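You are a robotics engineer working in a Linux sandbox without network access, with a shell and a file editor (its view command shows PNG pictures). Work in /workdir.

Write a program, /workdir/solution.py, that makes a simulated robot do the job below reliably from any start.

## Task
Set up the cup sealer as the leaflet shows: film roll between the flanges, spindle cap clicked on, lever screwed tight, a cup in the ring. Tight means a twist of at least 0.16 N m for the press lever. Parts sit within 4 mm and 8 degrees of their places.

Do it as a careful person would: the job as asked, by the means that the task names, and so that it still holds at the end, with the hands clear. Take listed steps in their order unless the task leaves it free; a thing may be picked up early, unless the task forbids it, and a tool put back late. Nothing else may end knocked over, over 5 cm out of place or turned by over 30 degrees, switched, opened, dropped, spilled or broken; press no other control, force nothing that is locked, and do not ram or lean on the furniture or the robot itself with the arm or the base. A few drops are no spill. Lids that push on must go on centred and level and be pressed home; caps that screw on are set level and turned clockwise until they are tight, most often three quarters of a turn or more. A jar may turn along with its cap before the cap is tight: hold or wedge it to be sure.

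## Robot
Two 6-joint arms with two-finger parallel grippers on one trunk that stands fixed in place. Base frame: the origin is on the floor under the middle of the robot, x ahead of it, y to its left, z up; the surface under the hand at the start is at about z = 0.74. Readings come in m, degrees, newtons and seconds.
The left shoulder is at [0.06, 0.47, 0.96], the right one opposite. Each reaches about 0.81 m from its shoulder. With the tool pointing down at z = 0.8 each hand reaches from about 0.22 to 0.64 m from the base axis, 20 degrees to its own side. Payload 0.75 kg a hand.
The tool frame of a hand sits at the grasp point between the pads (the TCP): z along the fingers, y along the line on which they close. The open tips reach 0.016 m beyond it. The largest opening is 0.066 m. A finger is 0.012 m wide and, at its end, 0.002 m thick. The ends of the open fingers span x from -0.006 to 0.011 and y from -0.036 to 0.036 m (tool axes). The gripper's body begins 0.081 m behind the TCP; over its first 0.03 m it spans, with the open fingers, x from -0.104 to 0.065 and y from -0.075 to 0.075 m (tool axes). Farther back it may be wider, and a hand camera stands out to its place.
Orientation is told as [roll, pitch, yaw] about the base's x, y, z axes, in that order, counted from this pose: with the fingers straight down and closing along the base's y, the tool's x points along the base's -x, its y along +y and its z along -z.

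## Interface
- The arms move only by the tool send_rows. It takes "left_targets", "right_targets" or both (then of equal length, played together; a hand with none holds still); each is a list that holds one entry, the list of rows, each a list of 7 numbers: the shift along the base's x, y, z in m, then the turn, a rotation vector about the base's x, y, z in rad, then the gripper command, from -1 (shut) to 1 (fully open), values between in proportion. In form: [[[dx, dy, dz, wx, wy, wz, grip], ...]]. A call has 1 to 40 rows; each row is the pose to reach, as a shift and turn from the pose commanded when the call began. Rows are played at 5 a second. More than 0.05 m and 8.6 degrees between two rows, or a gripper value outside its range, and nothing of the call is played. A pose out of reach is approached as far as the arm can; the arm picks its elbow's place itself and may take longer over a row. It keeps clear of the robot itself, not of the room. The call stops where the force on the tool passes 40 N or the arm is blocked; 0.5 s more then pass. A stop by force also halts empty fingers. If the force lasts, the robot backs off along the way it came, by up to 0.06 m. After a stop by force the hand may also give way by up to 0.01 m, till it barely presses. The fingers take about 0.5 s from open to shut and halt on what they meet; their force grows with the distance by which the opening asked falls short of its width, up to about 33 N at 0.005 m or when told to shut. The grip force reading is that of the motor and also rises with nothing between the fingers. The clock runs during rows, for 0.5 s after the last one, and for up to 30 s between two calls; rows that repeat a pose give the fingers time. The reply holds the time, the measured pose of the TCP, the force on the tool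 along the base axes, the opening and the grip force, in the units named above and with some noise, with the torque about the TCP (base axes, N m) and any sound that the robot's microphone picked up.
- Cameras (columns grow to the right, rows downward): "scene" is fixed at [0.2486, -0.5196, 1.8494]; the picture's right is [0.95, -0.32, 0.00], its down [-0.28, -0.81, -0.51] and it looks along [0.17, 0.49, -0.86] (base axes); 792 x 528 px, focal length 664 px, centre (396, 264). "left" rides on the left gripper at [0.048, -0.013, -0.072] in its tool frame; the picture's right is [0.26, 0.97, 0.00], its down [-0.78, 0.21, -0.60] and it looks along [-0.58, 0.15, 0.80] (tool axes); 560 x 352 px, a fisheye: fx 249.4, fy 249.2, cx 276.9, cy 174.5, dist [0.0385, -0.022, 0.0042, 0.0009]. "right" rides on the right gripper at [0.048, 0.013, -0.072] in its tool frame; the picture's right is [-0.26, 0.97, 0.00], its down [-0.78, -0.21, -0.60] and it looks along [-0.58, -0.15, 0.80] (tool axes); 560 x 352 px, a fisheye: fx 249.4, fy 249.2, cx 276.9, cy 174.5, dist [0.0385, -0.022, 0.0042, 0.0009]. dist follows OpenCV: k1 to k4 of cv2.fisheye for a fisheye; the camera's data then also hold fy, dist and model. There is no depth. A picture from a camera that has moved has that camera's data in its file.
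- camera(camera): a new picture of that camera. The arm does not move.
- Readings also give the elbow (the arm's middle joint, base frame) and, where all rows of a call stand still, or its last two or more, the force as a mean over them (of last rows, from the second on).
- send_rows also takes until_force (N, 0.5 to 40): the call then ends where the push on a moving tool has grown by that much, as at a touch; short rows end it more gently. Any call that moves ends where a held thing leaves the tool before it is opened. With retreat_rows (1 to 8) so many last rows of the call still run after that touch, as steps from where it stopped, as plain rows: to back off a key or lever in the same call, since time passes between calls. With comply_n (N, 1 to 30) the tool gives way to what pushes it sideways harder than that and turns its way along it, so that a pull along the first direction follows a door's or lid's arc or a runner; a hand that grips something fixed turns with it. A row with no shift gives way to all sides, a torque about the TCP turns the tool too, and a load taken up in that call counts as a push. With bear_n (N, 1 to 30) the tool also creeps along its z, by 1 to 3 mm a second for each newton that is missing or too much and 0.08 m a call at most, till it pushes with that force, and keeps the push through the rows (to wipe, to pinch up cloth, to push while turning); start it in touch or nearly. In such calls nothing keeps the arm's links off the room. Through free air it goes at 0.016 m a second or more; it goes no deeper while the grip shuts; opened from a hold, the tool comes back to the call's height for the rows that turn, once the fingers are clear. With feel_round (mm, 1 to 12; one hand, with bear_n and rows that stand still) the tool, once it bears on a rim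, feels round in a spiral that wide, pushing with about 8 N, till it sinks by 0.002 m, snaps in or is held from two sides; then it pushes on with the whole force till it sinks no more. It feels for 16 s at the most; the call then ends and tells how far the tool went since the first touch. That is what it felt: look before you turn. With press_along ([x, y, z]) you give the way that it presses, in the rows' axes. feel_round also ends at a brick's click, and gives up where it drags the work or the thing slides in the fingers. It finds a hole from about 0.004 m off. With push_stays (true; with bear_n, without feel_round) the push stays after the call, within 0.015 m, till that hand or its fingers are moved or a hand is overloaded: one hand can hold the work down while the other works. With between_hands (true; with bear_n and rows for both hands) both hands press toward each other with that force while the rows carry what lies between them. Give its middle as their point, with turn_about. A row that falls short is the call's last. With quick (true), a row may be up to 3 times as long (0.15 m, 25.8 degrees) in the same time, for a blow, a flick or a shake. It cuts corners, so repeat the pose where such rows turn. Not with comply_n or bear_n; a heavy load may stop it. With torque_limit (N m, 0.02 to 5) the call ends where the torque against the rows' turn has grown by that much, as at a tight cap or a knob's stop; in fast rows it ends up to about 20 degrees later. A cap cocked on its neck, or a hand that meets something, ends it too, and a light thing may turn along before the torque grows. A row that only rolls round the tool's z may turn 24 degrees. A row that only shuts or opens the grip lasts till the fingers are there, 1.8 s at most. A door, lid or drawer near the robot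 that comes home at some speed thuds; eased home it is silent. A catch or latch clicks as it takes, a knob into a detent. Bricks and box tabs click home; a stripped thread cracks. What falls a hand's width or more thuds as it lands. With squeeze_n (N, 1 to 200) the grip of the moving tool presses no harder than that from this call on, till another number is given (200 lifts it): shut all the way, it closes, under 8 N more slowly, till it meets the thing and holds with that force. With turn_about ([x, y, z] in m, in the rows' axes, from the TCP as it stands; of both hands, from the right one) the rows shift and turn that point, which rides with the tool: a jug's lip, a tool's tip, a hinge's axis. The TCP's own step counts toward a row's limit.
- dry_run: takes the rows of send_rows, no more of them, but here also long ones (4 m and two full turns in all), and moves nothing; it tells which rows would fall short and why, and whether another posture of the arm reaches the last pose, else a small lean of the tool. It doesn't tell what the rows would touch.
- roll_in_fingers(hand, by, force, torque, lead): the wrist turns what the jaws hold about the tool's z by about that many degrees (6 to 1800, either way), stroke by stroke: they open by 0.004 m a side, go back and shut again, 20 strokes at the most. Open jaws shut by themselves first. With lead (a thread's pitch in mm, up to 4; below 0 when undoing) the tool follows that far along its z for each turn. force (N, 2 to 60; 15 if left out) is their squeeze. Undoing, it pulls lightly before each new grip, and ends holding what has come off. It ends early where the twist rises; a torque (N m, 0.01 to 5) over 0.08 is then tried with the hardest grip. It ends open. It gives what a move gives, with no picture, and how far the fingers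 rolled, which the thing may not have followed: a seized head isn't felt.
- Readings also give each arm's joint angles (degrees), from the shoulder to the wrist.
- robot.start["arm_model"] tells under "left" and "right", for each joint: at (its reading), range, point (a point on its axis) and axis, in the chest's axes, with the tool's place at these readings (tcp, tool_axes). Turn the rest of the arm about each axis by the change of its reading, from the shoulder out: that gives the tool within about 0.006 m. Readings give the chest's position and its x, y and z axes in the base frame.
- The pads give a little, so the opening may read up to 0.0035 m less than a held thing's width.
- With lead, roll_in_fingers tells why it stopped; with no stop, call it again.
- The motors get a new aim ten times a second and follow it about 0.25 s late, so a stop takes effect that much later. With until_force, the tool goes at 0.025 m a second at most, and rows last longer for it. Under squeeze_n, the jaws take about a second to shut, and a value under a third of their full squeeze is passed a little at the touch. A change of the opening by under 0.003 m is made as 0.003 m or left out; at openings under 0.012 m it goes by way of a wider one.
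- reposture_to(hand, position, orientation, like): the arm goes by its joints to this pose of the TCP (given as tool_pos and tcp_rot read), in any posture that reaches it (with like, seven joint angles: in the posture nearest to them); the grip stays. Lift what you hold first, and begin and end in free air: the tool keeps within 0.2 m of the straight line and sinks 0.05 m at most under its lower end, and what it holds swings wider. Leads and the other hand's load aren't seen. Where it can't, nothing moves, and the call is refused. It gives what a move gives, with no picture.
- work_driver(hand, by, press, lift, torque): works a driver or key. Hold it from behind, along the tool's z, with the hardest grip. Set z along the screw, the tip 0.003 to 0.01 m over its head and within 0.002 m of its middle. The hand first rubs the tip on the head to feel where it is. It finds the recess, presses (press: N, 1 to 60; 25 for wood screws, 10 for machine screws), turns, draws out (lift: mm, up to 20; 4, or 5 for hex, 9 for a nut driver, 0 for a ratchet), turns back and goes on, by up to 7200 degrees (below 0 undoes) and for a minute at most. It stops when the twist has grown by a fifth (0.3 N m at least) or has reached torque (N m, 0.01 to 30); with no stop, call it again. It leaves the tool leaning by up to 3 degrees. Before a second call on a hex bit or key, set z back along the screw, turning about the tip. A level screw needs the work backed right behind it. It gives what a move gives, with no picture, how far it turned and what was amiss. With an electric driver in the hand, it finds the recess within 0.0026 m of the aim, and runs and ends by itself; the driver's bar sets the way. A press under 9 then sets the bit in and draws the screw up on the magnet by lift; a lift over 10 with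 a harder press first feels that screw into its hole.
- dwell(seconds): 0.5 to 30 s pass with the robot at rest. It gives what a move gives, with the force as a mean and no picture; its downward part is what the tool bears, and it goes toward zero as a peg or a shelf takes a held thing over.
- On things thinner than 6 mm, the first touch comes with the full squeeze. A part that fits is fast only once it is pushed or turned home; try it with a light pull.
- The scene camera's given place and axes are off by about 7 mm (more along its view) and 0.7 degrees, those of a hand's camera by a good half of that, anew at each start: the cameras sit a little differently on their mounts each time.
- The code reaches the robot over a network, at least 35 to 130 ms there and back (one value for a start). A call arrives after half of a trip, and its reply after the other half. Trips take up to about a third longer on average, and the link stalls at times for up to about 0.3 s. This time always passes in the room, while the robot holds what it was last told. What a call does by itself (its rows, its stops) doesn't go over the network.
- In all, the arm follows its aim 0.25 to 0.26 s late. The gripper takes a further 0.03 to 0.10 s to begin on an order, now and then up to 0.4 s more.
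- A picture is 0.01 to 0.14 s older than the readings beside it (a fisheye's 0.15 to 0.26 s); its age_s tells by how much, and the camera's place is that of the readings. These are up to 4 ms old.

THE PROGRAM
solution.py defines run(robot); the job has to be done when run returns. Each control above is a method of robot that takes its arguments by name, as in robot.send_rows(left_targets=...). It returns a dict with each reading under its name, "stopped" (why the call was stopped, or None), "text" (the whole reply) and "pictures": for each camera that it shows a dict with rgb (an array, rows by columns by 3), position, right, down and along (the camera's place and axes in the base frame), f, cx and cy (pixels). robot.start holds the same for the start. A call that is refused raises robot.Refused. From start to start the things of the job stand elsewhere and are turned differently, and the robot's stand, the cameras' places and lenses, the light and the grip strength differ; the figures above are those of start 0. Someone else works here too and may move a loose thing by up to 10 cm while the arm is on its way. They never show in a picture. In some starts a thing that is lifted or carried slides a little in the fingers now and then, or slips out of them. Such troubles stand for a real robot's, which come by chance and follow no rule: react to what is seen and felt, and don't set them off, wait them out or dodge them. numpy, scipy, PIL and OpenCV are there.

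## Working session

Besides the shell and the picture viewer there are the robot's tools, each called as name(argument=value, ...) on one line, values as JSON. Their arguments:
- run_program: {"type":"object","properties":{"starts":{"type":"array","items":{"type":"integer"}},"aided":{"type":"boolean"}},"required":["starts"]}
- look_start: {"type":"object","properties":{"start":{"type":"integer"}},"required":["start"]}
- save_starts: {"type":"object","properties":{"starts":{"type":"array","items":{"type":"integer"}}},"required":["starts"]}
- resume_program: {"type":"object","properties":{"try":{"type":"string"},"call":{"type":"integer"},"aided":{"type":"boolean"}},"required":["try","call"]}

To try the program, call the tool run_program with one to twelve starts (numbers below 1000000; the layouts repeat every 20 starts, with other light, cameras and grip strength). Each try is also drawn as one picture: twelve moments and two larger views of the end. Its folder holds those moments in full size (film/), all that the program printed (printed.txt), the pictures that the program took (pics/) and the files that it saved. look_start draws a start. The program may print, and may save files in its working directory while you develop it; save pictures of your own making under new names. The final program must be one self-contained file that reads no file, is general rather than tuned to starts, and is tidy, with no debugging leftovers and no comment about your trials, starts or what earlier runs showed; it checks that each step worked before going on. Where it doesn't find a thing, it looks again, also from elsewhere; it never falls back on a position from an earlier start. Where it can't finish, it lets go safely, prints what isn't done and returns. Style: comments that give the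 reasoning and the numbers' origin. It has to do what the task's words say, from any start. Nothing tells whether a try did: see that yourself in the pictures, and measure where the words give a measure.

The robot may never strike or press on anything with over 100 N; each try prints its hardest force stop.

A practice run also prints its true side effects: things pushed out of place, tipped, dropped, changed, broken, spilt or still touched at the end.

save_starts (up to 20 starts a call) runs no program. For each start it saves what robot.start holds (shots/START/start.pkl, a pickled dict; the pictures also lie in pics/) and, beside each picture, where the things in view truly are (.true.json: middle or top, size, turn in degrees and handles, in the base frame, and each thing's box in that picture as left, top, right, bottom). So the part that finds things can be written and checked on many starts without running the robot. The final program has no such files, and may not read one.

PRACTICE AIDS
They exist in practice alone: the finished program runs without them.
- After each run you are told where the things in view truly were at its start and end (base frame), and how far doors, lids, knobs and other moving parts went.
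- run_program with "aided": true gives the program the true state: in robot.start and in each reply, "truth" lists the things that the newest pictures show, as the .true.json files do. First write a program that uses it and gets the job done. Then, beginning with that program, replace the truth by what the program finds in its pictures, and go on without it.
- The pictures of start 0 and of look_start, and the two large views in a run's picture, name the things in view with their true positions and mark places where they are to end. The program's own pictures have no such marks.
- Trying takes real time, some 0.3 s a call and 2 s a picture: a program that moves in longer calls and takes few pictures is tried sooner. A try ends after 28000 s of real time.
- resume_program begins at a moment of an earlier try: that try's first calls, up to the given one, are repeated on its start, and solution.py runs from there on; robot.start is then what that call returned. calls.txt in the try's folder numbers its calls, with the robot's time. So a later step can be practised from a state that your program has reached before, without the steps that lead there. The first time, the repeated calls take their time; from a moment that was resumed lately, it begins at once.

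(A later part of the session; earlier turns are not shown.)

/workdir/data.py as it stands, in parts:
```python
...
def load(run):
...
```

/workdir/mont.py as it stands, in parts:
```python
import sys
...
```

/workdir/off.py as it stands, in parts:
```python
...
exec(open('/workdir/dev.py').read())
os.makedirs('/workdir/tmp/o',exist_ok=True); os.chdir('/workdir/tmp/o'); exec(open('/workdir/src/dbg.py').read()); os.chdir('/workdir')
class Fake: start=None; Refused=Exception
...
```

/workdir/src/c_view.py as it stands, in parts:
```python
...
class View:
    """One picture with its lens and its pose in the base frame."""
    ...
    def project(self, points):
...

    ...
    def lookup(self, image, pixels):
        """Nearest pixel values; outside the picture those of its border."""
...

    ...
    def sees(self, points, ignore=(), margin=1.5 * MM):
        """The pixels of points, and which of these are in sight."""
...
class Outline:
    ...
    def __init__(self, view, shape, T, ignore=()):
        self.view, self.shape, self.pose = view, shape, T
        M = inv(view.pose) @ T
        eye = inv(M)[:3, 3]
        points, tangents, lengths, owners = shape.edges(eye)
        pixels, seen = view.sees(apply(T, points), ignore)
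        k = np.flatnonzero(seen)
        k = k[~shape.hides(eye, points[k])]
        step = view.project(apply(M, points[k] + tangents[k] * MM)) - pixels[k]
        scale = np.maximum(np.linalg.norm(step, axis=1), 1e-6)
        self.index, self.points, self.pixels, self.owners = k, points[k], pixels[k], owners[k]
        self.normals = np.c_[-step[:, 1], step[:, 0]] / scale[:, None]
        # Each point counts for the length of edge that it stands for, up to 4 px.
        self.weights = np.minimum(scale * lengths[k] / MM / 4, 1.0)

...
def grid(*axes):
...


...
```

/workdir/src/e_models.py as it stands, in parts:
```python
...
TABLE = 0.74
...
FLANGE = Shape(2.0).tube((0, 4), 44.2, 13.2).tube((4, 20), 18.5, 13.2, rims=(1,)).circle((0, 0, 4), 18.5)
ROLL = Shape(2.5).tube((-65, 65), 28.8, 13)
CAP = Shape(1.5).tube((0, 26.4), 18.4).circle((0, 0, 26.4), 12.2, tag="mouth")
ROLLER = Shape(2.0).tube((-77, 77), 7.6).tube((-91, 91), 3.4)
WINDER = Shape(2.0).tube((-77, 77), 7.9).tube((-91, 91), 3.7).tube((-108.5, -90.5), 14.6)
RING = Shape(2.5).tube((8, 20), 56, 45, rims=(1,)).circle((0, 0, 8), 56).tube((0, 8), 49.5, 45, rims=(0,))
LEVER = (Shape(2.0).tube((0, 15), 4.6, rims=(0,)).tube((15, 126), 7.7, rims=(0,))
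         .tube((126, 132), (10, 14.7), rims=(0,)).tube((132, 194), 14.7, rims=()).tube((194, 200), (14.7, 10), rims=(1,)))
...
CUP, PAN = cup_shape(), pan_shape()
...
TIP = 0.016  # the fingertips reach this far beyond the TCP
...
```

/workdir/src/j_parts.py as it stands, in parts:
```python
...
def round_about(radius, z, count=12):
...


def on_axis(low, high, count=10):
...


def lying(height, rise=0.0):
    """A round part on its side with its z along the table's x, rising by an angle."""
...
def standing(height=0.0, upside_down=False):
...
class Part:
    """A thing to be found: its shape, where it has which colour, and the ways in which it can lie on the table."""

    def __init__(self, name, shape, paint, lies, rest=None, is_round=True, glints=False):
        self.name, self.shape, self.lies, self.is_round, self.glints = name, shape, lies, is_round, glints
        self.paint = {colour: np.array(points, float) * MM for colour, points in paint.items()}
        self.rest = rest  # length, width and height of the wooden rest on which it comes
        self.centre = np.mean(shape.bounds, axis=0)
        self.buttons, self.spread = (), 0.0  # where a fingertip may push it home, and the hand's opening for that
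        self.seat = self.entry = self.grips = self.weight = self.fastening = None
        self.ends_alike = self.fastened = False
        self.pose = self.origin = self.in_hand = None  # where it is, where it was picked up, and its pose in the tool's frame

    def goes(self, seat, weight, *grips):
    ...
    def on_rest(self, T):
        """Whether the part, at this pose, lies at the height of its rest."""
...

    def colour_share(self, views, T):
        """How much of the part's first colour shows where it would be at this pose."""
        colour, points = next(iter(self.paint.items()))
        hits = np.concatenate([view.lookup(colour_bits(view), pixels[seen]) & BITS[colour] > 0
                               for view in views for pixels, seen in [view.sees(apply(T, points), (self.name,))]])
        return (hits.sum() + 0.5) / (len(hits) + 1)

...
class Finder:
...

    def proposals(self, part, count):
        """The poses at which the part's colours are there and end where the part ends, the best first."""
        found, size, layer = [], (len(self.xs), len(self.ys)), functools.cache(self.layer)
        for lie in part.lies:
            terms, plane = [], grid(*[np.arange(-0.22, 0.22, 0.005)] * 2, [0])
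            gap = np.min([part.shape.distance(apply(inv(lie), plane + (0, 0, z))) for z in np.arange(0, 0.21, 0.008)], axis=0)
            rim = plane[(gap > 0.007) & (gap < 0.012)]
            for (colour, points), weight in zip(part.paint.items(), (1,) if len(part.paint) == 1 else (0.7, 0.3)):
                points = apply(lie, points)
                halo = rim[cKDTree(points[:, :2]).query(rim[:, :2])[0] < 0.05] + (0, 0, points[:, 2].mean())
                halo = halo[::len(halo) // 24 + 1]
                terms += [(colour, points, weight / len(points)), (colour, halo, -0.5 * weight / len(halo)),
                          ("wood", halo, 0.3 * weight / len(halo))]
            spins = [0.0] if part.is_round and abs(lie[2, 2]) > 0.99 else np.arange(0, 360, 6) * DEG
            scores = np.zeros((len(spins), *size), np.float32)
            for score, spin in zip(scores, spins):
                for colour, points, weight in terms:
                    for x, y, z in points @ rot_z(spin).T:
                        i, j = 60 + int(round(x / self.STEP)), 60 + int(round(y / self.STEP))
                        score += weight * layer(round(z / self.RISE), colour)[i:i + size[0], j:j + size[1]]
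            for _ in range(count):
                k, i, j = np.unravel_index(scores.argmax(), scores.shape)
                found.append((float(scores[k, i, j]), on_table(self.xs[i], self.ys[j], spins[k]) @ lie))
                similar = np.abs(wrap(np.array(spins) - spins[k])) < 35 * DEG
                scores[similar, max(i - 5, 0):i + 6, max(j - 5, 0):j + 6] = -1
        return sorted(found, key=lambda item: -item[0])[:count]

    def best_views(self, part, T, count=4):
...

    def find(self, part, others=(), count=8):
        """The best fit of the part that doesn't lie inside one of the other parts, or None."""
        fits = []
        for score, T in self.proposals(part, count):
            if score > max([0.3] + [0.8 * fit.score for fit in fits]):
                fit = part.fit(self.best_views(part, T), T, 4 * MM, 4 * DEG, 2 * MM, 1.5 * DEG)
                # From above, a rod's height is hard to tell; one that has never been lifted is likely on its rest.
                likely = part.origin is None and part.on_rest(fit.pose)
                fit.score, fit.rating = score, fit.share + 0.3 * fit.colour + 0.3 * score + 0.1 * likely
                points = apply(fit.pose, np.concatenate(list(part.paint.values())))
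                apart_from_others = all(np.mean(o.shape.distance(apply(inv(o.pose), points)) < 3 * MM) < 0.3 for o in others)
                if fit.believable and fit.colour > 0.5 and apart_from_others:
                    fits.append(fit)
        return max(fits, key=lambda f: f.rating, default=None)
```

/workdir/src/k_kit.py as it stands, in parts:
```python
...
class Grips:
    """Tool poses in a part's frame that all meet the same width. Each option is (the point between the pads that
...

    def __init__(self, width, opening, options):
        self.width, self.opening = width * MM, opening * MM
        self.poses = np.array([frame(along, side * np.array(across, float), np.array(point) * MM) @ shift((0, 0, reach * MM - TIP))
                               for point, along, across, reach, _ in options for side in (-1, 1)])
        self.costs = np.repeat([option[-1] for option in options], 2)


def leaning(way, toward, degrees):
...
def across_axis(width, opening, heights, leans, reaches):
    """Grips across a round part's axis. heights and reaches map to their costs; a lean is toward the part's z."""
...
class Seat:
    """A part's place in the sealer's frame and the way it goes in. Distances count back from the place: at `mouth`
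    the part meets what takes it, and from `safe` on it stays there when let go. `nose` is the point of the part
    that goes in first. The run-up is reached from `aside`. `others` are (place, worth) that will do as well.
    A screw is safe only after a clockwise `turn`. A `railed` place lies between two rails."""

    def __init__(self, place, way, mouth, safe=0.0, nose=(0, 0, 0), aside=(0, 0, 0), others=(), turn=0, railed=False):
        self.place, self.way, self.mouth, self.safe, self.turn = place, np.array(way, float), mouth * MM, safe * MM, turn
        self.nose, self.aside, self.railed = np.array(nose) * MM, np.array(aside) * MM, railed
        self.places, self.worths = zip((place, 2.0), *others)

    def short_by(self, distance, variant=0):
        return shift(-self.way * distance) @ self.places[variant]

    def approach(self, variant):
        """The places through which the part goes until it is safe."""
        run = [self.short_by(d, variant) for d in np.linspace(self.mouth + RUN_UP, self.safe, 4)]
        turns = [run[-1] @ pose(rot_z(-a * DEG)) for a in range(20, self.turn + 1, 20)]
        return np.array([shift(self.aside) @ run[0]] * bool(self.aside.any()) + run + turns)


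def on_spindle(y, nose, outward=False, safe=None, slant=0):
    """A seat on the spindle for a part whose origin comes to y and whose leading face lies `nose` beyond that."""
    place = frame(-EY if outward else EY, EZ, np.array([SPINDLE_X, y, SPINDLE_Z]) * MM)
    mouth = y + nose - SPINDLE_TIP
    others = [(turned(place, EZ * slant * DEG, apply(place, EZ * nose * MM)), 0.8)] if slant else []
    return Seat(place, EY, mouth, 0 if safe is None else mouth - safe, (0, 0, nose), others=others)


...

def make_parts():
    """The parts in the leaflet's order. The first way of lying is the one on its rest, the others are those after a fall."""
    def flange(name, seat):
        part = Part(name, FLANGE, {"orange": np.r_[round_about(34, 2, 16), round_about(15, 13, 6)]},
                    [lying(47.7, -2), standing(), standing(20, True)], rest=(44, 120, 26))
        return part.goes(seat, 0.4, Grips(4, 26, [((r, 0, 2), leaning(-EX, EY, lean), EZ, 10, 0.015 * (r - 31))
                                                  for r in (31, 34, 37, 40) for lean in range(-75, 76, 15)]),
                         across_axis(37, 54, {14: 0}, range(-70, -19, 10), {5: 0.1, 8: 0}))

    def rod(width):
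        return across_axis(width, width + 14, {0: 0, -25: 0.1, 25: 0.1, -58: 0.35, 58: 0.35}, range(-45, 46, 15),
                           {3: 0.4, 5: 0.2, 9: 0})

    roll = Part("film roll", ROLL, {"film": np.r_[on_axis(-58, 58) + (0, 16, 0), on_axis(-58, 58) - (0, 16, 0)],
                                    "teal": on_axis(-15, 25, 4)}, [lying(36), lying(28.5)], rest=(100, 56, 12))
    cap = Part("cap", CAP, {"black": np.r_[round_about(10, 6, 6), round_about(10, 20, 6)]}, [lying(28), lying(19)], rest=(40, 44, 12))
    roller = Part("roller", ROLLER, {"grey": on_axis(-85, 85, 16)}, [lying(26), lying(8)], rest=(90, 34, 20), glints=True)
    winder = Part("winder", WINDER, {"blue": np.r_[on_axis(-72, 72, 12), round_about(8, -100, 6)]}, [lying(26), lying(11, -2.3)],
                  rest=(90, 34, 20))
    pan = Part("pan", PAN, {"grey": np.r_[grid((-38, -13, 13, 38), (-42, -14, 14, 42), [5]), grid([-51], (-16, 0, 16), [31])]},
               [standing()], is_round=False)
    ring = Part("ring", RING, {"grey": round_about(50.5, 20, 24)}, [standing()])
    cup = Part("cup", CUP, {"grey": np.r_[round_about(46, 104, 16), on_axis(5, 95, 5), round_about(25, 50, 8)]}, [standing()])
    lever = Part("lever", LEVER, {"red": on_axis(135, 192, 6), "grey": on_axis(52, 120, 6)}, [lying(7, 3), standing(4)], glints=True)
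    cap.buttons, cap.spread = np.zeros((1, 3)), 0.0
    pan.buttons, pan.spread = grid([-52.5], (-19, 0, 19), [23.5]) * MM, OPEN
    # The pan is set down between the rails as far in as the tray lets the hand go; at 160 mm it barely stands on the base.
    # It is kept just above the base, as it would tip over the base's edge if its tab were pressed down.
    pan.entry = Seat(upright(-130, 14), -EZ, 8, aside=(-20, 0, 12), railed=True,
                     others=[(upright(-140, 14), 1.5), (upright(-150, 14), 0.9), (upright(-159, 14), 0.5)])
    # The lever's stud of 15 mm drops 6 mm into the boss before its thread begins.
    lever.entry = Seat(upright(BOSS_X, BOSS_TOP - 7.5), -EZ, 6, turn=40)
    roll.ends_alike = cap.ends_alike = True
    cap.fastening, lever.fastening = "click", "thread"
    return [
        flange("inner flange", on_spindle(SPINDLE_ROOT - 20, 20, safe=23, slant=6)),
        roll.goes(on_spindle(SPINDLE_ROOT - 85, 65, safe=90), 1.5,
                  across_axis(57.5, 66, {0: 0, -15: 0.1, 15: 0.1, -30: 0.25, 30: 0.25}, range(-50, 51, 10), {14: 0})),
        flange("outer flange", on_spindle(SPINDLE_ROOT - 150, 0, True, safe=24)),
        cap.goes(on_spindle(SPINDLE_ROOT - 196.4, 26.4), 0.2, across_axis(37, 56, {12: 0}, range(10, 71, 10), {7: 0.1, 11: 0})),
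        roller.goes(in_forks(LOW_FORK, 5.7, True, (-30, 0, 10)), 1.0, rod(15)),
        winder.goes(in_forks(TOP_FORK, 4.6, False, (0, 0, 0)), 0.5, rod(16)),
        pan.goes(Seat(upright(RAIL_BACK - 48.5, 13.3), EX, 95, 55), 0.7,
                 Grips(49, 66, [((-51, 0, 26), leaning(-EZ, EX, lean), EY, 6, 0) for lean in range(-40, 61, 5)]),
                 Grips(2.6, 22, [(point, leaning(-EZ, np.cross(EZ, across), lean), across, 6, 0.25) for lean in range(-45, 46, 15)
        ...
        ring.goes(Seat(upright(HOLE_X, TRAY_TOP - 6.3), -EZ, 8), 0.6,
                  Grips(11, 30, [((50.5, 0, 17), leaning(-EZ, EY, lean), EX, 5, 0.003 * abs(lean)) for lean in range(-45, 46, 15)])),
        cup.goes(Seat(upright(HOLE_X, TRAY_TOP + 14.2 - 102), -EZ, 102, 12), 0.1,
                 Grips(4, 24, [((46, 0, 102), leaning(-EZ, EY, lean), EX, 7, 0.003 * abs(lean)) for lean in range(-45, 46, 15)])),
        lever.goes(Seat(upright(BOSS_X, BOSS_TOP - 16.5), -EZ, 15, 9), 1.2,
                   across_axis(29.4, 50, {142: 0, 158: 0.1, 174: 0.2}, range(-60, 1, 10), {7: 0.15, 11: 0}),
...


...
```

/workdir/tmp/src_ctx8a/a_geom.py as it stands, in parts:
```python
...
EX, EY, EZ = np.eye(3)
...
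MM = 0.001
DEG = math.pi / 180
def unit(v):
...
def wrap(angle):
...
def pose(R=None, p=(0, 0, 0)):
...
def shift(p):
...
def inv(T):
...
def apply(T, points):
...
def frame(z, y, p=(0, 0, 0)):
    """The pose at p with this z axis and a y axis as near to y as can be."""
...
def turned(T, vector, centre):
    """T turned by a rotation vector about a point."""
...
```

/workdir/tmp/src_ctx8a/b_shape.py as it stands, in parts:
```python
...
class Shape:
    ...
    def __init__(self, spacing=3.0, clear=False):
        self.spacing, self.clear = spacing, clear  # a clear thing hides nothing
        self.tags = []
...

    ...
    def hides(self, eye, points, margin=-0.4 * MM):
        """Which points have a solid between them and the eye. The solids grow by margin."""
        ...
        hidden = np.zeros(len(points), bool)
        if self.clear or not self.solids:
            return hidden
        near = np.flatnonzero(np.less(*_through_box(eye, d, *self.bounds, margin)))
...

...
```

```bash
cd /workdir && awk '/===== inner flange/{f=1} f' runs/030_start0/log.txt | head -24 | cut -c1-170; awk '/===== film roll/{f=1} f' runs/036_start32/log.txt | sed -n 10,60p | grep -v "check_hold<check" | cut -c1-170; grep -n "HOLD" runs/036_start29/log.txt | cut -c1-100
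```

```text
 117.4 ===== inner flange
 117.4 choose inner flange 1.06 right 0 p [-35.5  11.5   2. ] z [ 0.3 -0.9  0. ]
 136.1   travel l [ -0. -24.  96.  -0. 108.  -0.] err [ 0.1 -0.4  0.2  0.1 -0.3  0. ]
 142.4   travel r [37. 25. 99.  8. 32.  7.] err [-0.1  0.3 -0.2 -0.   0.4  0.2]
 142.4   fit f001 fit<close_fit share 0.79 (0.79) support 100 z [-0.2 -0.   0.1  0.1 -0.4 -0.2] sealer 0.76/162
 142.4 choose inner flange 1.06 right 0 p [-37.    5.2   2. ] z [ 0.5 -0.9  0. ]
 151.6   travel r [  53.   30.  111. -106.   39.  134.] err [-0.1 -0.   0.2  0.  -0.2 -0.1]
 151.6   fit f002 fit<close_fit share 0.80 (0.80) support 207 z [ 0.1  0.   0.  -0.2 -0.1  0.2] sealer 0.76/162 -
 154.0   line r err [0.8 0.3 0.9] F [0.8 0.8 0. ] q [  50.   35.  105. -109.   37.  134.]
 154.0   settle 1.3 [0.8 0.3 0.9]
 154.0   fit f003 fit<close_fit share 0.79 (0.78) support 317 z [-0.1 -0.  -0.  -0.1 -0.1  0. ] sealer 0.76/162 - 0.66/46
 157.0   line r err [-0.5 -0.8 -1.1] F [-0.7 -1.5  0.5] q [  48.   39.  101. -109.   35.  133.]
 157.0   settle 1.5 [-0.5 -0.8 -1.1]
 158.7   grip 3.2 force 33.4
 161.9   line r err [0.5 1.4 0.5] F [ 2.3  3.1 -1.3] q [ 48.  31. 101. -98.  34. 119.]
 161.9   fit f004 check_hold<pick share 0.75 (0.75) support 74 z [-0.  -0.1  0.2 -0.1 -0.1  0. ] sealer -
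 166.7   travel r [ 56.  34.  67. -85.  55.  96.] err [-0.1 -0.5  0.3  0.2 -0.3 -0.1]
 173.2   travel l [ 43.  16.  70.  -4.  45. -54.] err [-0.  -0.1  0.  -0.2  0.3 -0.1]
 178.1   travel l [  40.   19.   64.    3.   41. -130.] err [ 0.1  0.1 -0.1 -0.2 -0.3  0.1]
 185.0   travel l [ -0. -24.  96.  -0. 108.  -0.] err [-0.1  0.3 -0.3  0.   0.2  0. ]
 185.0   fit f005 check_hold<watch share 0.76 (0.78) support 266 z [ 0.1 -0.  -0.1 -0.  -0.4 -0. ] sealer - 0.71/186 0.66/98
 187.6   line r err [-0.7  0.3  2.1] F [0.2 0.6 0.3] q [ 57.  37.  61. -83.  56.  93.]
 188.1   TEXT heard: thud | stopped in row 1 (right hand): the held thing left the tool; the commanded pose is now the measured one
 188.1 PRINT inner flange: the right arm was stopped: stopped in row 1 (right hand): the held thing left the tool; the commanded pose is now the measured one | send<follo
 291.7   settle 0.2 [-0.   0.4 -1. ]
 291.7   fit f016 fit<close_fit share 0.81 agree 0.81 (0.78/174 0.83/118 0.82/117) z [ 0.1 -0.1  0.  -0.   0.  -0. ] sealer 0.77/320 - -
 294.4   line r err [ 0.1 -0.3 -1.4] F [ 1.6  1.4 -0.8] q [ 36.  25. 119.  39.  28. 119.]
 294.4   settle 1.4 [ 0.1 -0.3 -1.4]
 296.2   grip 56.8 force 23.3
 298.8   TEXT stopped in row 8 (right hand): the held thing left the tool; the commanded pose is now the measured one
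 298.8 PRINT film roll: the right arm was stopped: stopped in row 8 (right hand): the held thing left the tool; the commanded pose is now the measured one | send<follow<t
 301.8   line r err [-3.  -1.9 -7.1] F [-1.7 -0.5 -1.9] q [ 33.   9. 119.  26.  44. 132.]
 306.5   travel r [ 26. -11. 118.  29.  69.  78.] err [-0.  -0.6 -0.6  0.3  0.1 -0.2]
 310.3   travel r [ 49.   0. 106.  22.  54. 115.] err [-0.3  0.  -0.2  0.   0.2 -0.1]
 313.5   travel r [ 41.  13.  88.  10.  52. 143.] err [ 0.1 -0.3 -0.2 -0.2  0.3  0.2]
 317.1   travel r [ 27.  -3. 109.  10.  47. 143.] err [ 0.4 -0.1 -0.  -0.2 -0.5  0.4]
 317.1 choose film roll 0.91 right 0 p [ -1.9  -0.3 -15.7] z [0.9 0.2 0.3]
 325.0   travel r [ 44.  11. 119.  13.  38.  49.] err [-0.1  0.4 -0.3  0.1  0.2  0.2]
 325.0   fit f017 fit<close_fit share 0.83 agree 0.83 (0.83/104) z [-0.5  0.2 -0.2 -0.4  0.4  0.3] sealer 0.79/140
 325.0 choose film roll 0.90 right 0 p [ -1.9  -0.3 -15.7] z [0.9 0.2 0.3]
 330.8   travel r [ 33.  15. 121.  31.  38. 125.] err [-0.  -0.1  0.1 -0.1 -0.1  0. ]
 330.8   fit f018 fit<close_fit share 0.83 agree 0.82 (0.82/105 0.83/115) z [ 0.4 -0.2  0.2  0.1 -0.   0.1] sealer 0.79/140 -
 333.2   line r err [-0.1 -0.9 -0.5] F [-1.  -1.2 -1.2] q [ 34.  21. 120.  37.  32. 119.]
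 333.2   settle 1.1 [-0.1 -0.9 -0.5]
 333.2   fit f019 fit<close_fit share 0.83 agree 0.83 (0.82/105 0.83/115 0.83/117) z [ 0.  -0.   0.   0.1  0.  -0. ] sealer 0.79/140 - -
 336.2   line r err [-0.9 -0.6 -0.3] F [ 1.4  0.8 -1.1] q [ 35.  25. 119.  40.  29. 116.]
 336.2   settle 1.1 [-0.9 -0.6 -0.3]
 338.1   grip 56.8 force 23.6
 341.3   line r err [2.4 0.1 3.5] F [ 0.7  0.2 -4.1] q [ 35.  16. 118.  31.  37. 127.]
 341.3   HOLD True turn [ 0.2 -0.8 -0.4] shift [-0.2  0.1 -0.3]
 363.5   travel r [  38.   29.   89. -147.   32. -119.] err [ 0.  -0.9  0.2  0.4 -0.2 -0.4]
 370.9   travel l [ 43.  32.  51. -11.  44. -63.] err [ 0.1  0.2  0.1 -0.2 -0.  -0. ]
 377.0   travel l [44. 30. 57.  6. 37. 47.] err [-0.1  0.4  0.2  0.8  0.  -0.6]
 385.5   travel l [ -0. -24.  96.  -0. 108.  -0.] err [-0.  -0.4  0.1 -0.4 -0.1  0.5]
 385.5   HOLD True turn [-0.2 -0.1  0.5] shift [-12.1   0.5  -1.5]
 388.9   line r err [ 0.1 -0.8  2.7] F [ 0.   1.6 -3.3] q [  41.   32.   83. -140.   32. -125.]
 391.8   settle 0.7 [-0.1  0.3  0.4]
 394.8   line r err [-0.  -0.8  0.9] F [-1.  -0.7 -3.6] q [  42.   34.   80. -135.   32. -130.]
 394.8  enter True depth 9.2
 398.8   line r err [-0.3 -0.4  1.1] F [-4.6 -5.5 -4.5] q [  49.   47.   56. -112.   31. -154.]
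 398.8  slide to 72.0: short 72.4
 400.0   grip 56.8 force 22.9
 401.4   grip 66.0 force 0.1
 404.2   line r err [  1.3   1.5 -10.3] F [ 1.   2.  -0.1] q [  52.   36.   77. -122.   38. -142.]
 412.9   travel r [ 53.  30.  67. -77.  37. -96.] err [-0.1  0.2  0.2  0.4 -0.2 -0.3]
 412.9   fit f026 fit<measure share 0.78 agree 0.78 (0.79/127 0.77/105) z [ 0.  -0.  -0.   0.1 -1.5 -1.1] sealer 0.75/70 0.79/168
 412.9 MEASURE film roll short 76.8 aside 0.8 tilt 0.2
 412.9 slide film roll 0.95 to 0 left 0 p [-1.5 -1.3 30.3] z [ 0.8  0.6 -0.2]
 422.0   travel r [  0. -24.  96.   0. 108.   0.] err [ 0.3  0.1 -0.2 -0.1 -0.   0.1]
20: 157.2   HOLD True turn [-0.8 -0.4  0.1] shift [-0.7 -0.2  0.9]
28: 181.9   HOLD True turn [0.9 0.1 0.7] shift [ 0.6  0.3 -2.1]
99: 346.3   HOLD True turn [-0.1 -0.3  0.4] shift [ 0.4  0.1 -0.7]
107: 391.9   HOLD True turn [-0.   0.2 -0. ] shift [-2.1  0.5 -0.9]
158: 496.1   HOLD True turn [-0.1 -0.4 -0.2] shift [-0.5 -0.3 -0.2]
166: 527.9   HOLD True turn [0.6 0.1 0.7] shift [-0.8  1.4  0.2]
198: 579.9   HOLD True turn [0.1 0.2 0.7] shift [-1.  -0.  -0.3]
206: 606.6   HOLD True turn [-0.  -0.7  0.1] shift [ 1.6  0.4 -2.5]
240: 684.1   HOLD True turn [ 0.1  3.3 -0.7] shift [ 0.2  0.3 -6.9]
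248: 721.9   HOLD True turn [-0.  -1.   0.2] shift [ 0.3 -0.1 -3.3]
281: 784.9   HOLD True turn [-0.5  0.   0.6] shift [-0.3  0.4 -0.4]
289: 820.7   HOLD True turn [ 0.3  0.8 -0.1] shift [ 0.1 -0.9 -1. ]
322: 874.8   HOLD True turn [-0.2  4.2 -0.3] shift [-0.4 -0.8  0.9]
331: 922.0   HOLD True turn [ 2.1 -0.6  0.4] shift [ 1.2  0.1 -2.7]
379:1014.5   HOLD True turn [0.6 0.9 1.6] shift [ 5.  -0.5  1.8]
389:1077.2   HOLD True turn [-0.7 -0.3 -0.1] shift [-1.   1.  -0.9]
421:1132.3   HOLD True turn [ 2.7 -0.3 -0.5] shift [ 1.9 -1.9  1. ]
429:1173.1   HOLD True turn [ 0.8 -0.3 -0. ] shift [0.2 1.4 1.2]
```

```bash
cd /workdir && for s in 27 29 32 34 36 38 39; do awk '/===== cap/{f=1} /===== roller/{f=0} f' runs/036_start$s/log.txt | grep "check_hold<" | tail -1 | cut -c1-130; done; python3 - <<'E'
import pickle,cv2,numpy as np,glob
from PIL import Image
exec(open('/workdir/dev.py').read())
rows=[]
for s in (27,29,32,34,36,38,39):
    for f in sorted(glob.glob('/workdir/runs/036_start%d/hold*.pkl'%s)):
        H=pickle.load(open(f,'rb'))
        if H['name']!='cap': continue
        ims=[]
        for d in H['views']:
            v=View.__new__(View); vars(v).update(d); rgb=cv2.imdecode(d['rgb'],1)
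            p=v.project(apply(inv(d['move']@v.pose)@H['tool']@H['after'],np.array([[0,0,.013]])))[0]
            ims.append(cv2.resize(cv2.getRectSubPix(rgb,(110,110),(float(p[0]),float(p[1]))),(275,275),interpolation=cv2.INTER_CUBIC))
        rows.append(np.concatenate(ims,0)); break
I=np.concatenate(rows,1); Image.fromarray((255*(I/255.)**0.6).astype(np.uint8)).save('/workdir/tmp/a.png')
E
```

```text
 616.8   fit f051 check_hold<check_hold share 0.70 agree 0.70 (0.69/75 0.70/49 0.70/35) z [ 0.4  0.7  1.4  0.1 -0.1 -0.3] sealer -
 606.6   fit f049 check_hold<check_hold share 0.66 agree 0.67 (0.62/78 0.68/46 0.71/31) z [-0.1 -0.7 -0.9  0.3  0.2 -0.1] sealer -
 602.6   fit f048 check_hold<check_hold share 0.70 agree 0.70 (0.69/81 0.69/49 0.72/38) z [ 0.1  0.7  0.2 -0.1 -0.4 -0.2] sealer -
 570.9   fit f045 check_hold<check_hold share 0.73 agree 0.71 (0.75/83 0.75/55 0.64/31) z [ 0.2  0.8  1.1 -0.   0.5 -0.2] sealer -
 551.8   fit f045 check_hold<check_hold share 0.67 agree 0.66 (0.70/78 0.66/49 0.61/35) z [-0.1  0.1 -0.5  0.1 -0.1 -0.2] sealer -
 648.9   fit f054 check_hold<check_hold share 0.69 agree 0.69 (0.71/76 0.68/41 0.66/39) z [-0.   0.  -0.3  0.  -0.4 -0. ] sealer 0
 575.0   fit f045 check_hold<check_hold share 0.72 agree 0.72 (0.74/74 0.69/46 0.73/23) z [-0.1 -0.2 -0.4  0.1  0.1 -0.1] sealer -
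```

View /workdir/tmp/a.png

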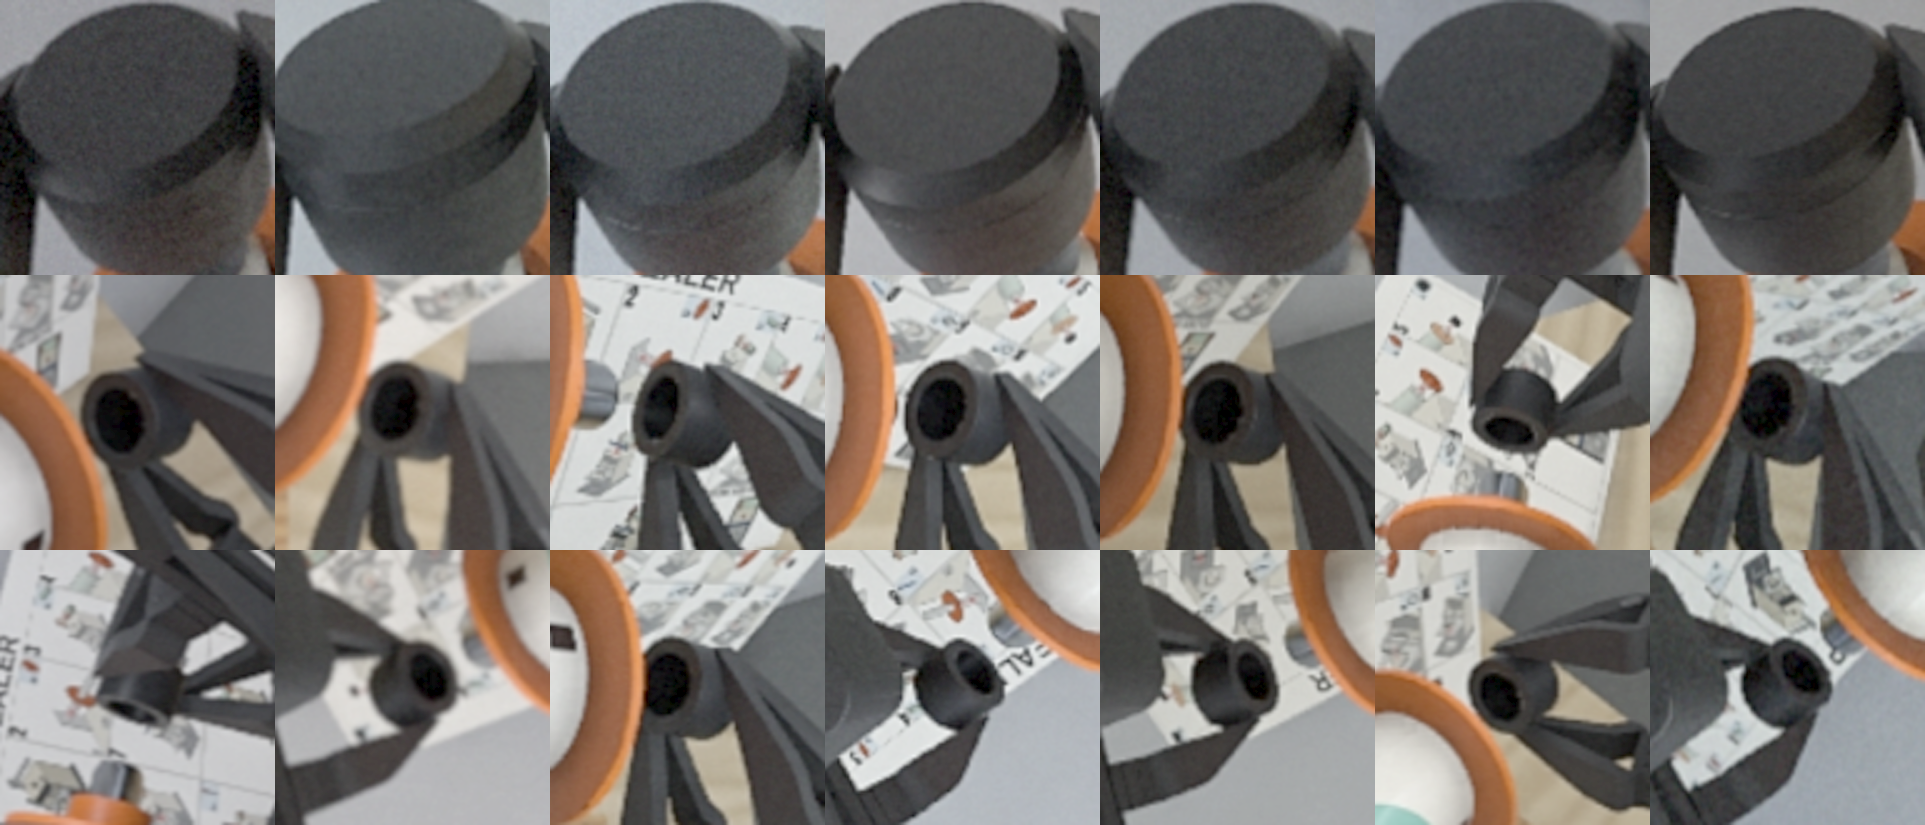

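```bash
cd /workdir && rm -rf tmp/src_ctx9a && cp -r src tmp/src_ctx9a
python3 - <<'E'
import re
def sub(path, old, new, count=1):
    s=open(path).read(); assert s.count(old)>=1, (path, old); open(path,'w').write(s.replace(old,new,count))
P='/workdir/src/'
# clear things hide others but not themselves
sub(P+'b_shape.py','# a clear thing hides nothing','# a clear thing shows its own far edges')
sub(P+'b_shape.py','        if self.clear or not self.solids:\n','        if not self.solids:\n')
sub(P+'c_view.py','        k = k[~shape.hides(eye, points[k])]\n','        k = k[shape.clear | ~shape.hides(eye, points[k])]\n')

# parts: lies and falls, the hollow end
sub(P+'j_parts.py','''    """A thing to be found: its shape, where it has which colour, and the ways in which it can lie on the table."""

    def __init__(self, name, shape, paint, lies, rest=None, is_round=True, glints=False):
        self.name, self.shape, self.lies, self.is_round, self.glints = name, shape, lies, is_round, glints
''','''    """A thing to be found: its shape, where it has which colour, the ways in which it comes lying on the table or on
    its rest, and further ways in which it can lie after a fall."""

    def __init__(self, name, shape, paint, lies, falls=(), rest=None, is_round=True, glints=False):
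        self.name, self.shape, self.lies, self.falls, self.is_round, self.glints = name, shape, lies, list(falls), is_round, glints
''')
sub(P+'j_parts.py','''        self.ends_alike = self.fastened = False
''','''        self.ends_alike = self.hollow = self.fastened = False
''')
sub(P+'j_parts.py','''    def colour_share(self, views, T):''','''    def spins(self, lie, step):
        """The turns on the table that make a difference to a way of lying."""
        return np.arange(0, 360, 360 if self.is_round and abs(lie[2, 2]) > 0.99 else step) * DEG

    def reversed(self, T):
        return turned(T, math.pi * T[:3, 0], apply(T, self.centre))

    def mouth_evidence(self, views, T):
        """Above 0 if the views show a hollow part's mouth where this pose has it, below 0 if it's at the other end.
        The middle of the mouth has under half of its rim's brightness, that of the closed end about as much."""
        evidence = 0.0
        for view in views:
            for sign, end in ((1, T), (-1, self.reversed(T))):
                face = end @ shift((0, 0, 2 * self.centre[2]))
                middle, rim = (view.lookup(view.rgb, pixels[seen]).mean(1) for radius in (6, 14.5)
                               for pixels, seen in [view.sees(apply(face, round_about(radius, 0, 24) * MM), (self.name,))])
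                if unit(view.pose[:3, 3] - face[:3, 3]) @ face[:3, 2] > 0.5 and min(len(middle), len(rim)) > 12:
                    evidence += sign * np.clip(math.log(0.7 * (np.median(rim) + 2) / (np.median(middle) + 2)), -0.4, 0.4)
        return evidence

    def colour_share(self, views, T):''')
sub(P+'j_parts.py','''    def proposals(self, part, count):''','''    def proposals(self, part, lies, count):''')
sub(P+'j_parts.py','''        for lie in part.lies:
            terms''','''        for lie in lies:
            terms''')
sub(P+'j_parts.py','''            spins = [0.0] if part.is_round and abs(lie[2, 2]) > 0.99 else np.arange(0, 360, 6) * DEG
''','''            spins = part.spins(lie, 6)
''')
sub(P+'j_parts.py','''np.abs(wrap(np.array(spins) - spins[k]))''','''np.abs(wrap(spins - spins[k]))''')
sub(P+'j_parts.py','''        return sorted(found, key=lambda item: -item[0])[:count]
''','''        return sorted(found, key=lambda item: -item[0])[:count + 2 * len(lies)]
''')
sub(P+'j_parts.py','''    def find(self, part, others=(), count=8):
        """The best fit of the part that doesn't lie inside one of the other parts, or None."""
        fits = []
        for score, T in self.proposals(part, count):
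            if score > max([0.3] + [0.8 * fit.score for fit in fits]):
                fit = part.fit(self.best_views(part, T), T, 4 * MM, 4 * DEG, 2 * MM, 1.5 * DEG)
                # From above, a rod's height is hard to tell; one that has never been lifted is likely on its rest.
                likely = part.origin is None and part.on_rest(fit.pose)
''','''    def find(self, part, others, fallen):
        """The best fit of the part that doesn't lie inside one of the other parts, or None."""
        fits = []
        for score, T in self.proposals(part, part.lies + part.falls * fallen, 10):
            if score > max([0.3] + [(0.7 if fallen else 0.8) * fit.score for fit in fits]):
                fit = part.fit(self.best_views(part, T), T, 4 * MM, 4 * DEG, 2 * MM, (4 if fallen else 1.5) * DEG)
                # From above, heights are hard to tell; a part that has never been lifted likely lies as it came.
                likely = part.origin is None and any(abs(T[2, 3] - TABLE - lie[2, 3]) < MM for lie in part.lies)
''')

# kit
sub(P+'k_kit.py','''    def __init__(self, width, opening, options):
        self.width, self.opening = width * MM, opening * MM
        self.poses = np.array([frame(along, side * np.array(across, float), np.array(point) * MM) @ shift((0, 0, reach * MM - TIP))
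                               for point, along, across, reach, _ in options for side in (-1, 1)])
''','''    def __init__(self, width, opening, options, snug=False):
        self.width, self.opening = width * MM, opening * MM
        middle = 3.5 * MM * snug  # the fingertips' middle is that far beside the TCP, which matters in a hole
        self.poses = np.array([frame(along, side * np.array(across, float), np.array(point) * MM) @ shift((-middle, 0, reach * MM - TIP))
                               for point, along, across, reach, _ in options for side in (-1, 1)])
''')
sub(P+'k_kit.py','''    A screw is safe only after a clockwise `turn`. A `railed` place lies between two rails."""

    def __init__(self, place, way, mouth, safe=0.0, nose=(0, 0, 0), aside=(0, 0, 0), others=(), turn=0, railed=False):
        self.place, self.way, self.mouth, self.safe, self.turn = place, np.array(way, float), mouth * MM, safe * MM, turn
        self.nose, self.aside, self.railed = np.array(nose) * MM, np.array(aside) * MM, railed
''','''    A screw is safe only after a clockwise `turn`. A `railed` place lies between two rails. On a long way the part
    has so much `play` to each side."""

    def __init__(self, place, way, mouth, safe=0.0, nose=(0, 0, 0), aside=(0, 0, 0), others=(), turn=0, railed=False, play=0):
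        self.place, self.way, self.mouth, self.safe, self.turn = place, np.array(way, float), mouth * MM, safe * MM, turn
        self.nose, self.aside, self.railed, self.play = np.array(nose) * MM, np.array(aside) * MM, railed, play * MM
''')
sub(P+'k_kit.py','(0, 0, nose), others=others)','(0, 0, nose), others=others, play=1.3)')
s=open(P+'k_kit.py').read()
a=s.index('def make_parts():'); b=s.index('    cap.buttons, cap.spread')
s=s[:a]+'''def make_parts():
    """The parts in the leaflet's order. Grips that cost 0.5 and more are those for a part that has fallen."""
    def flange(name, seat):
        part = Part(name, FLANGE, {"orange": np.r_[round_about(34, 2, 16), round_about(15, 13, 6)]},
                    [lying(47.7, -2)], [standing(), standing(20, True)], rest=(44, 120, 26))
        by_rim = Grips(4, 26, [((r, 0, 2), leaning(-EX, EY, lean), EZ, 10, 0.015 * (r - 31))
                               for r in (31, 34, 37, 40) for lean in range(-75, 76, 15)])
        through_bore = Grips(33, 44, [((27.7, 0, 2), leaning(EZ, EY, lean), EX, 6, 0.5 + 0.006 * abs(lean)) for lean in range(-45, 46, 15)], True)
        return part.goes(seat, 0.4, by_rim, across_axis(37, 54, {14: 0}, range(-70, -19, 10), {5: 0.1, 8: 0}), through_bore)

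    def rod(width):
        return across_axis(width, width + 14, {0: 0, -25: 0.1, 25: 0.1, -58: 0.35, 58: 0.35}, range(-45, 46, 15),
                           {3: 0.4, 5: 0.2, 9: 0})

    roll = Part("film roll", ROLL, {"film": np.r_[on_axis(-58, 58) + (0, 16, 0), on_axis(-58, 58) - (0, 16, 0)],
                                    "teal": on_axis(-15, 25, 4)}, [lying(36)], [lying(28.5), standing(65)], rest=(100, 56, 12))
    cap = Part("cap", CAP, {"black": np.r_[round_about(10, 6, 6), round_about(10, 20, 6)]}, [lying(28)], [lying(18.5), standing()],
               rest=(40, 44, 12))
    roller = Part("roller", ROLLER, {"grey": on_axis(-85, 85, 16)}, [lying(26)], [lying(8)], rest=(90, 34, 20), glints=True)
    winder = Part("winder", WINDER, {"blue": np.r_[on_axis(-72, 72, 12), round_about(8, -100, 6)]}, [lying(26)], [lying(11, -2.3)],
                  rest=(90, 34, 20))
    pan = Part("pan", PAN, {"grey": np.r_[grid((-38, -13, 13, 38), (-42, -14, 14, 42), [5]), grid([-51], (-16, 0, 16), [31])]},
               [standing()], is_round=False)
    ring = Part("ring", RING, {"grey": round_about(50.5, 20, 24)}, [standing()], [standing(20, True)])
    cup = Part("cup", CUP, {"grey": np.r_[round_about(46, 104, 16), on_axis(5, 95, 5), round_about(25, 50, 8)]},
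               [standing()], [lying(27.8, 10.9), standing(104.5, True)])
    lever = Part("lever", LEVER, {"red": on_axis(135, 192, 6), "grey": on_axis(52, 120, 6)}, [lying(7, 3), standing(4)], glints=True)
'''+s[b:]
open(P+'k_kit.py','w').write(s)
sub(P+'k_kit.py','''    roll.ends_alike = cap.ends_alike = True
''','''    roll.ends_alike = cap.ends_alike = cap.hollow = True
''')
sub(P+'k_kit.py','''across_axis(37, 56, {12: 0}, range(10, 71, 10), {7: 0.1, 11: 0})),
''','''across_axis(37, 56, {12: 0}, range(10, 71, 10), {7: 0.1, 11: 0}),
                 across_axis(37, 56, {15: 0.5}, range(-75, 1, 15), {7: 0.1, 11: 0})),
''')
sub(P+'k_kit.py','''EX, 5, 0.003 * abs(lean)) for lean in range(-45, 46, 15)])),
''','''EX, 5, 0.003 * abs(lean)) for lean in range(-45, 46, 15)]),
                  Grips(4.5, 24, [((47.3, 0, 2), leaning(EZ, EY, lean), EX, 4, 0.5) for lean in range(-30, 31, 15)])),
''')
sub(P+'k_kit.py','''EX, 7, 0.003 * abs(lean)) for lean in range(-45, 46, 15)])),
''','''EX, 7, 0.003 * abs(lean)) for lean in range(-45, 46, 15)]),
                 across_axis(58, 66, {5: 0.5}, range(30, 91, 15), {5: 0})),
''')
E
grep -n "tips\|3.5 \* MM" src/l_plan.py
```

```text
130:        tips = np.outer(self.lots.choice((-0.5, 0.5), len(turns)), (0, part.spread, 0)) + (3.5 * MM, 0, TIP - 2 * MM)
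132:            tools, costs = self._touching(turns, buttons, tips)
137:            turn, button, tip = turns[best[0]], buttons[best[0]], tips[best[0]]
138:            turns, buttons, tips = self._scattered(turns[best], scatter), buttons[best], tips[best]
160:    def _touching(self, turns, buttons, tips):
163:        tools, left = shifts(buttons - 0.02 * self.way) @ turns @ shifts(-tips), np.full(len(turns), 0.02)
```

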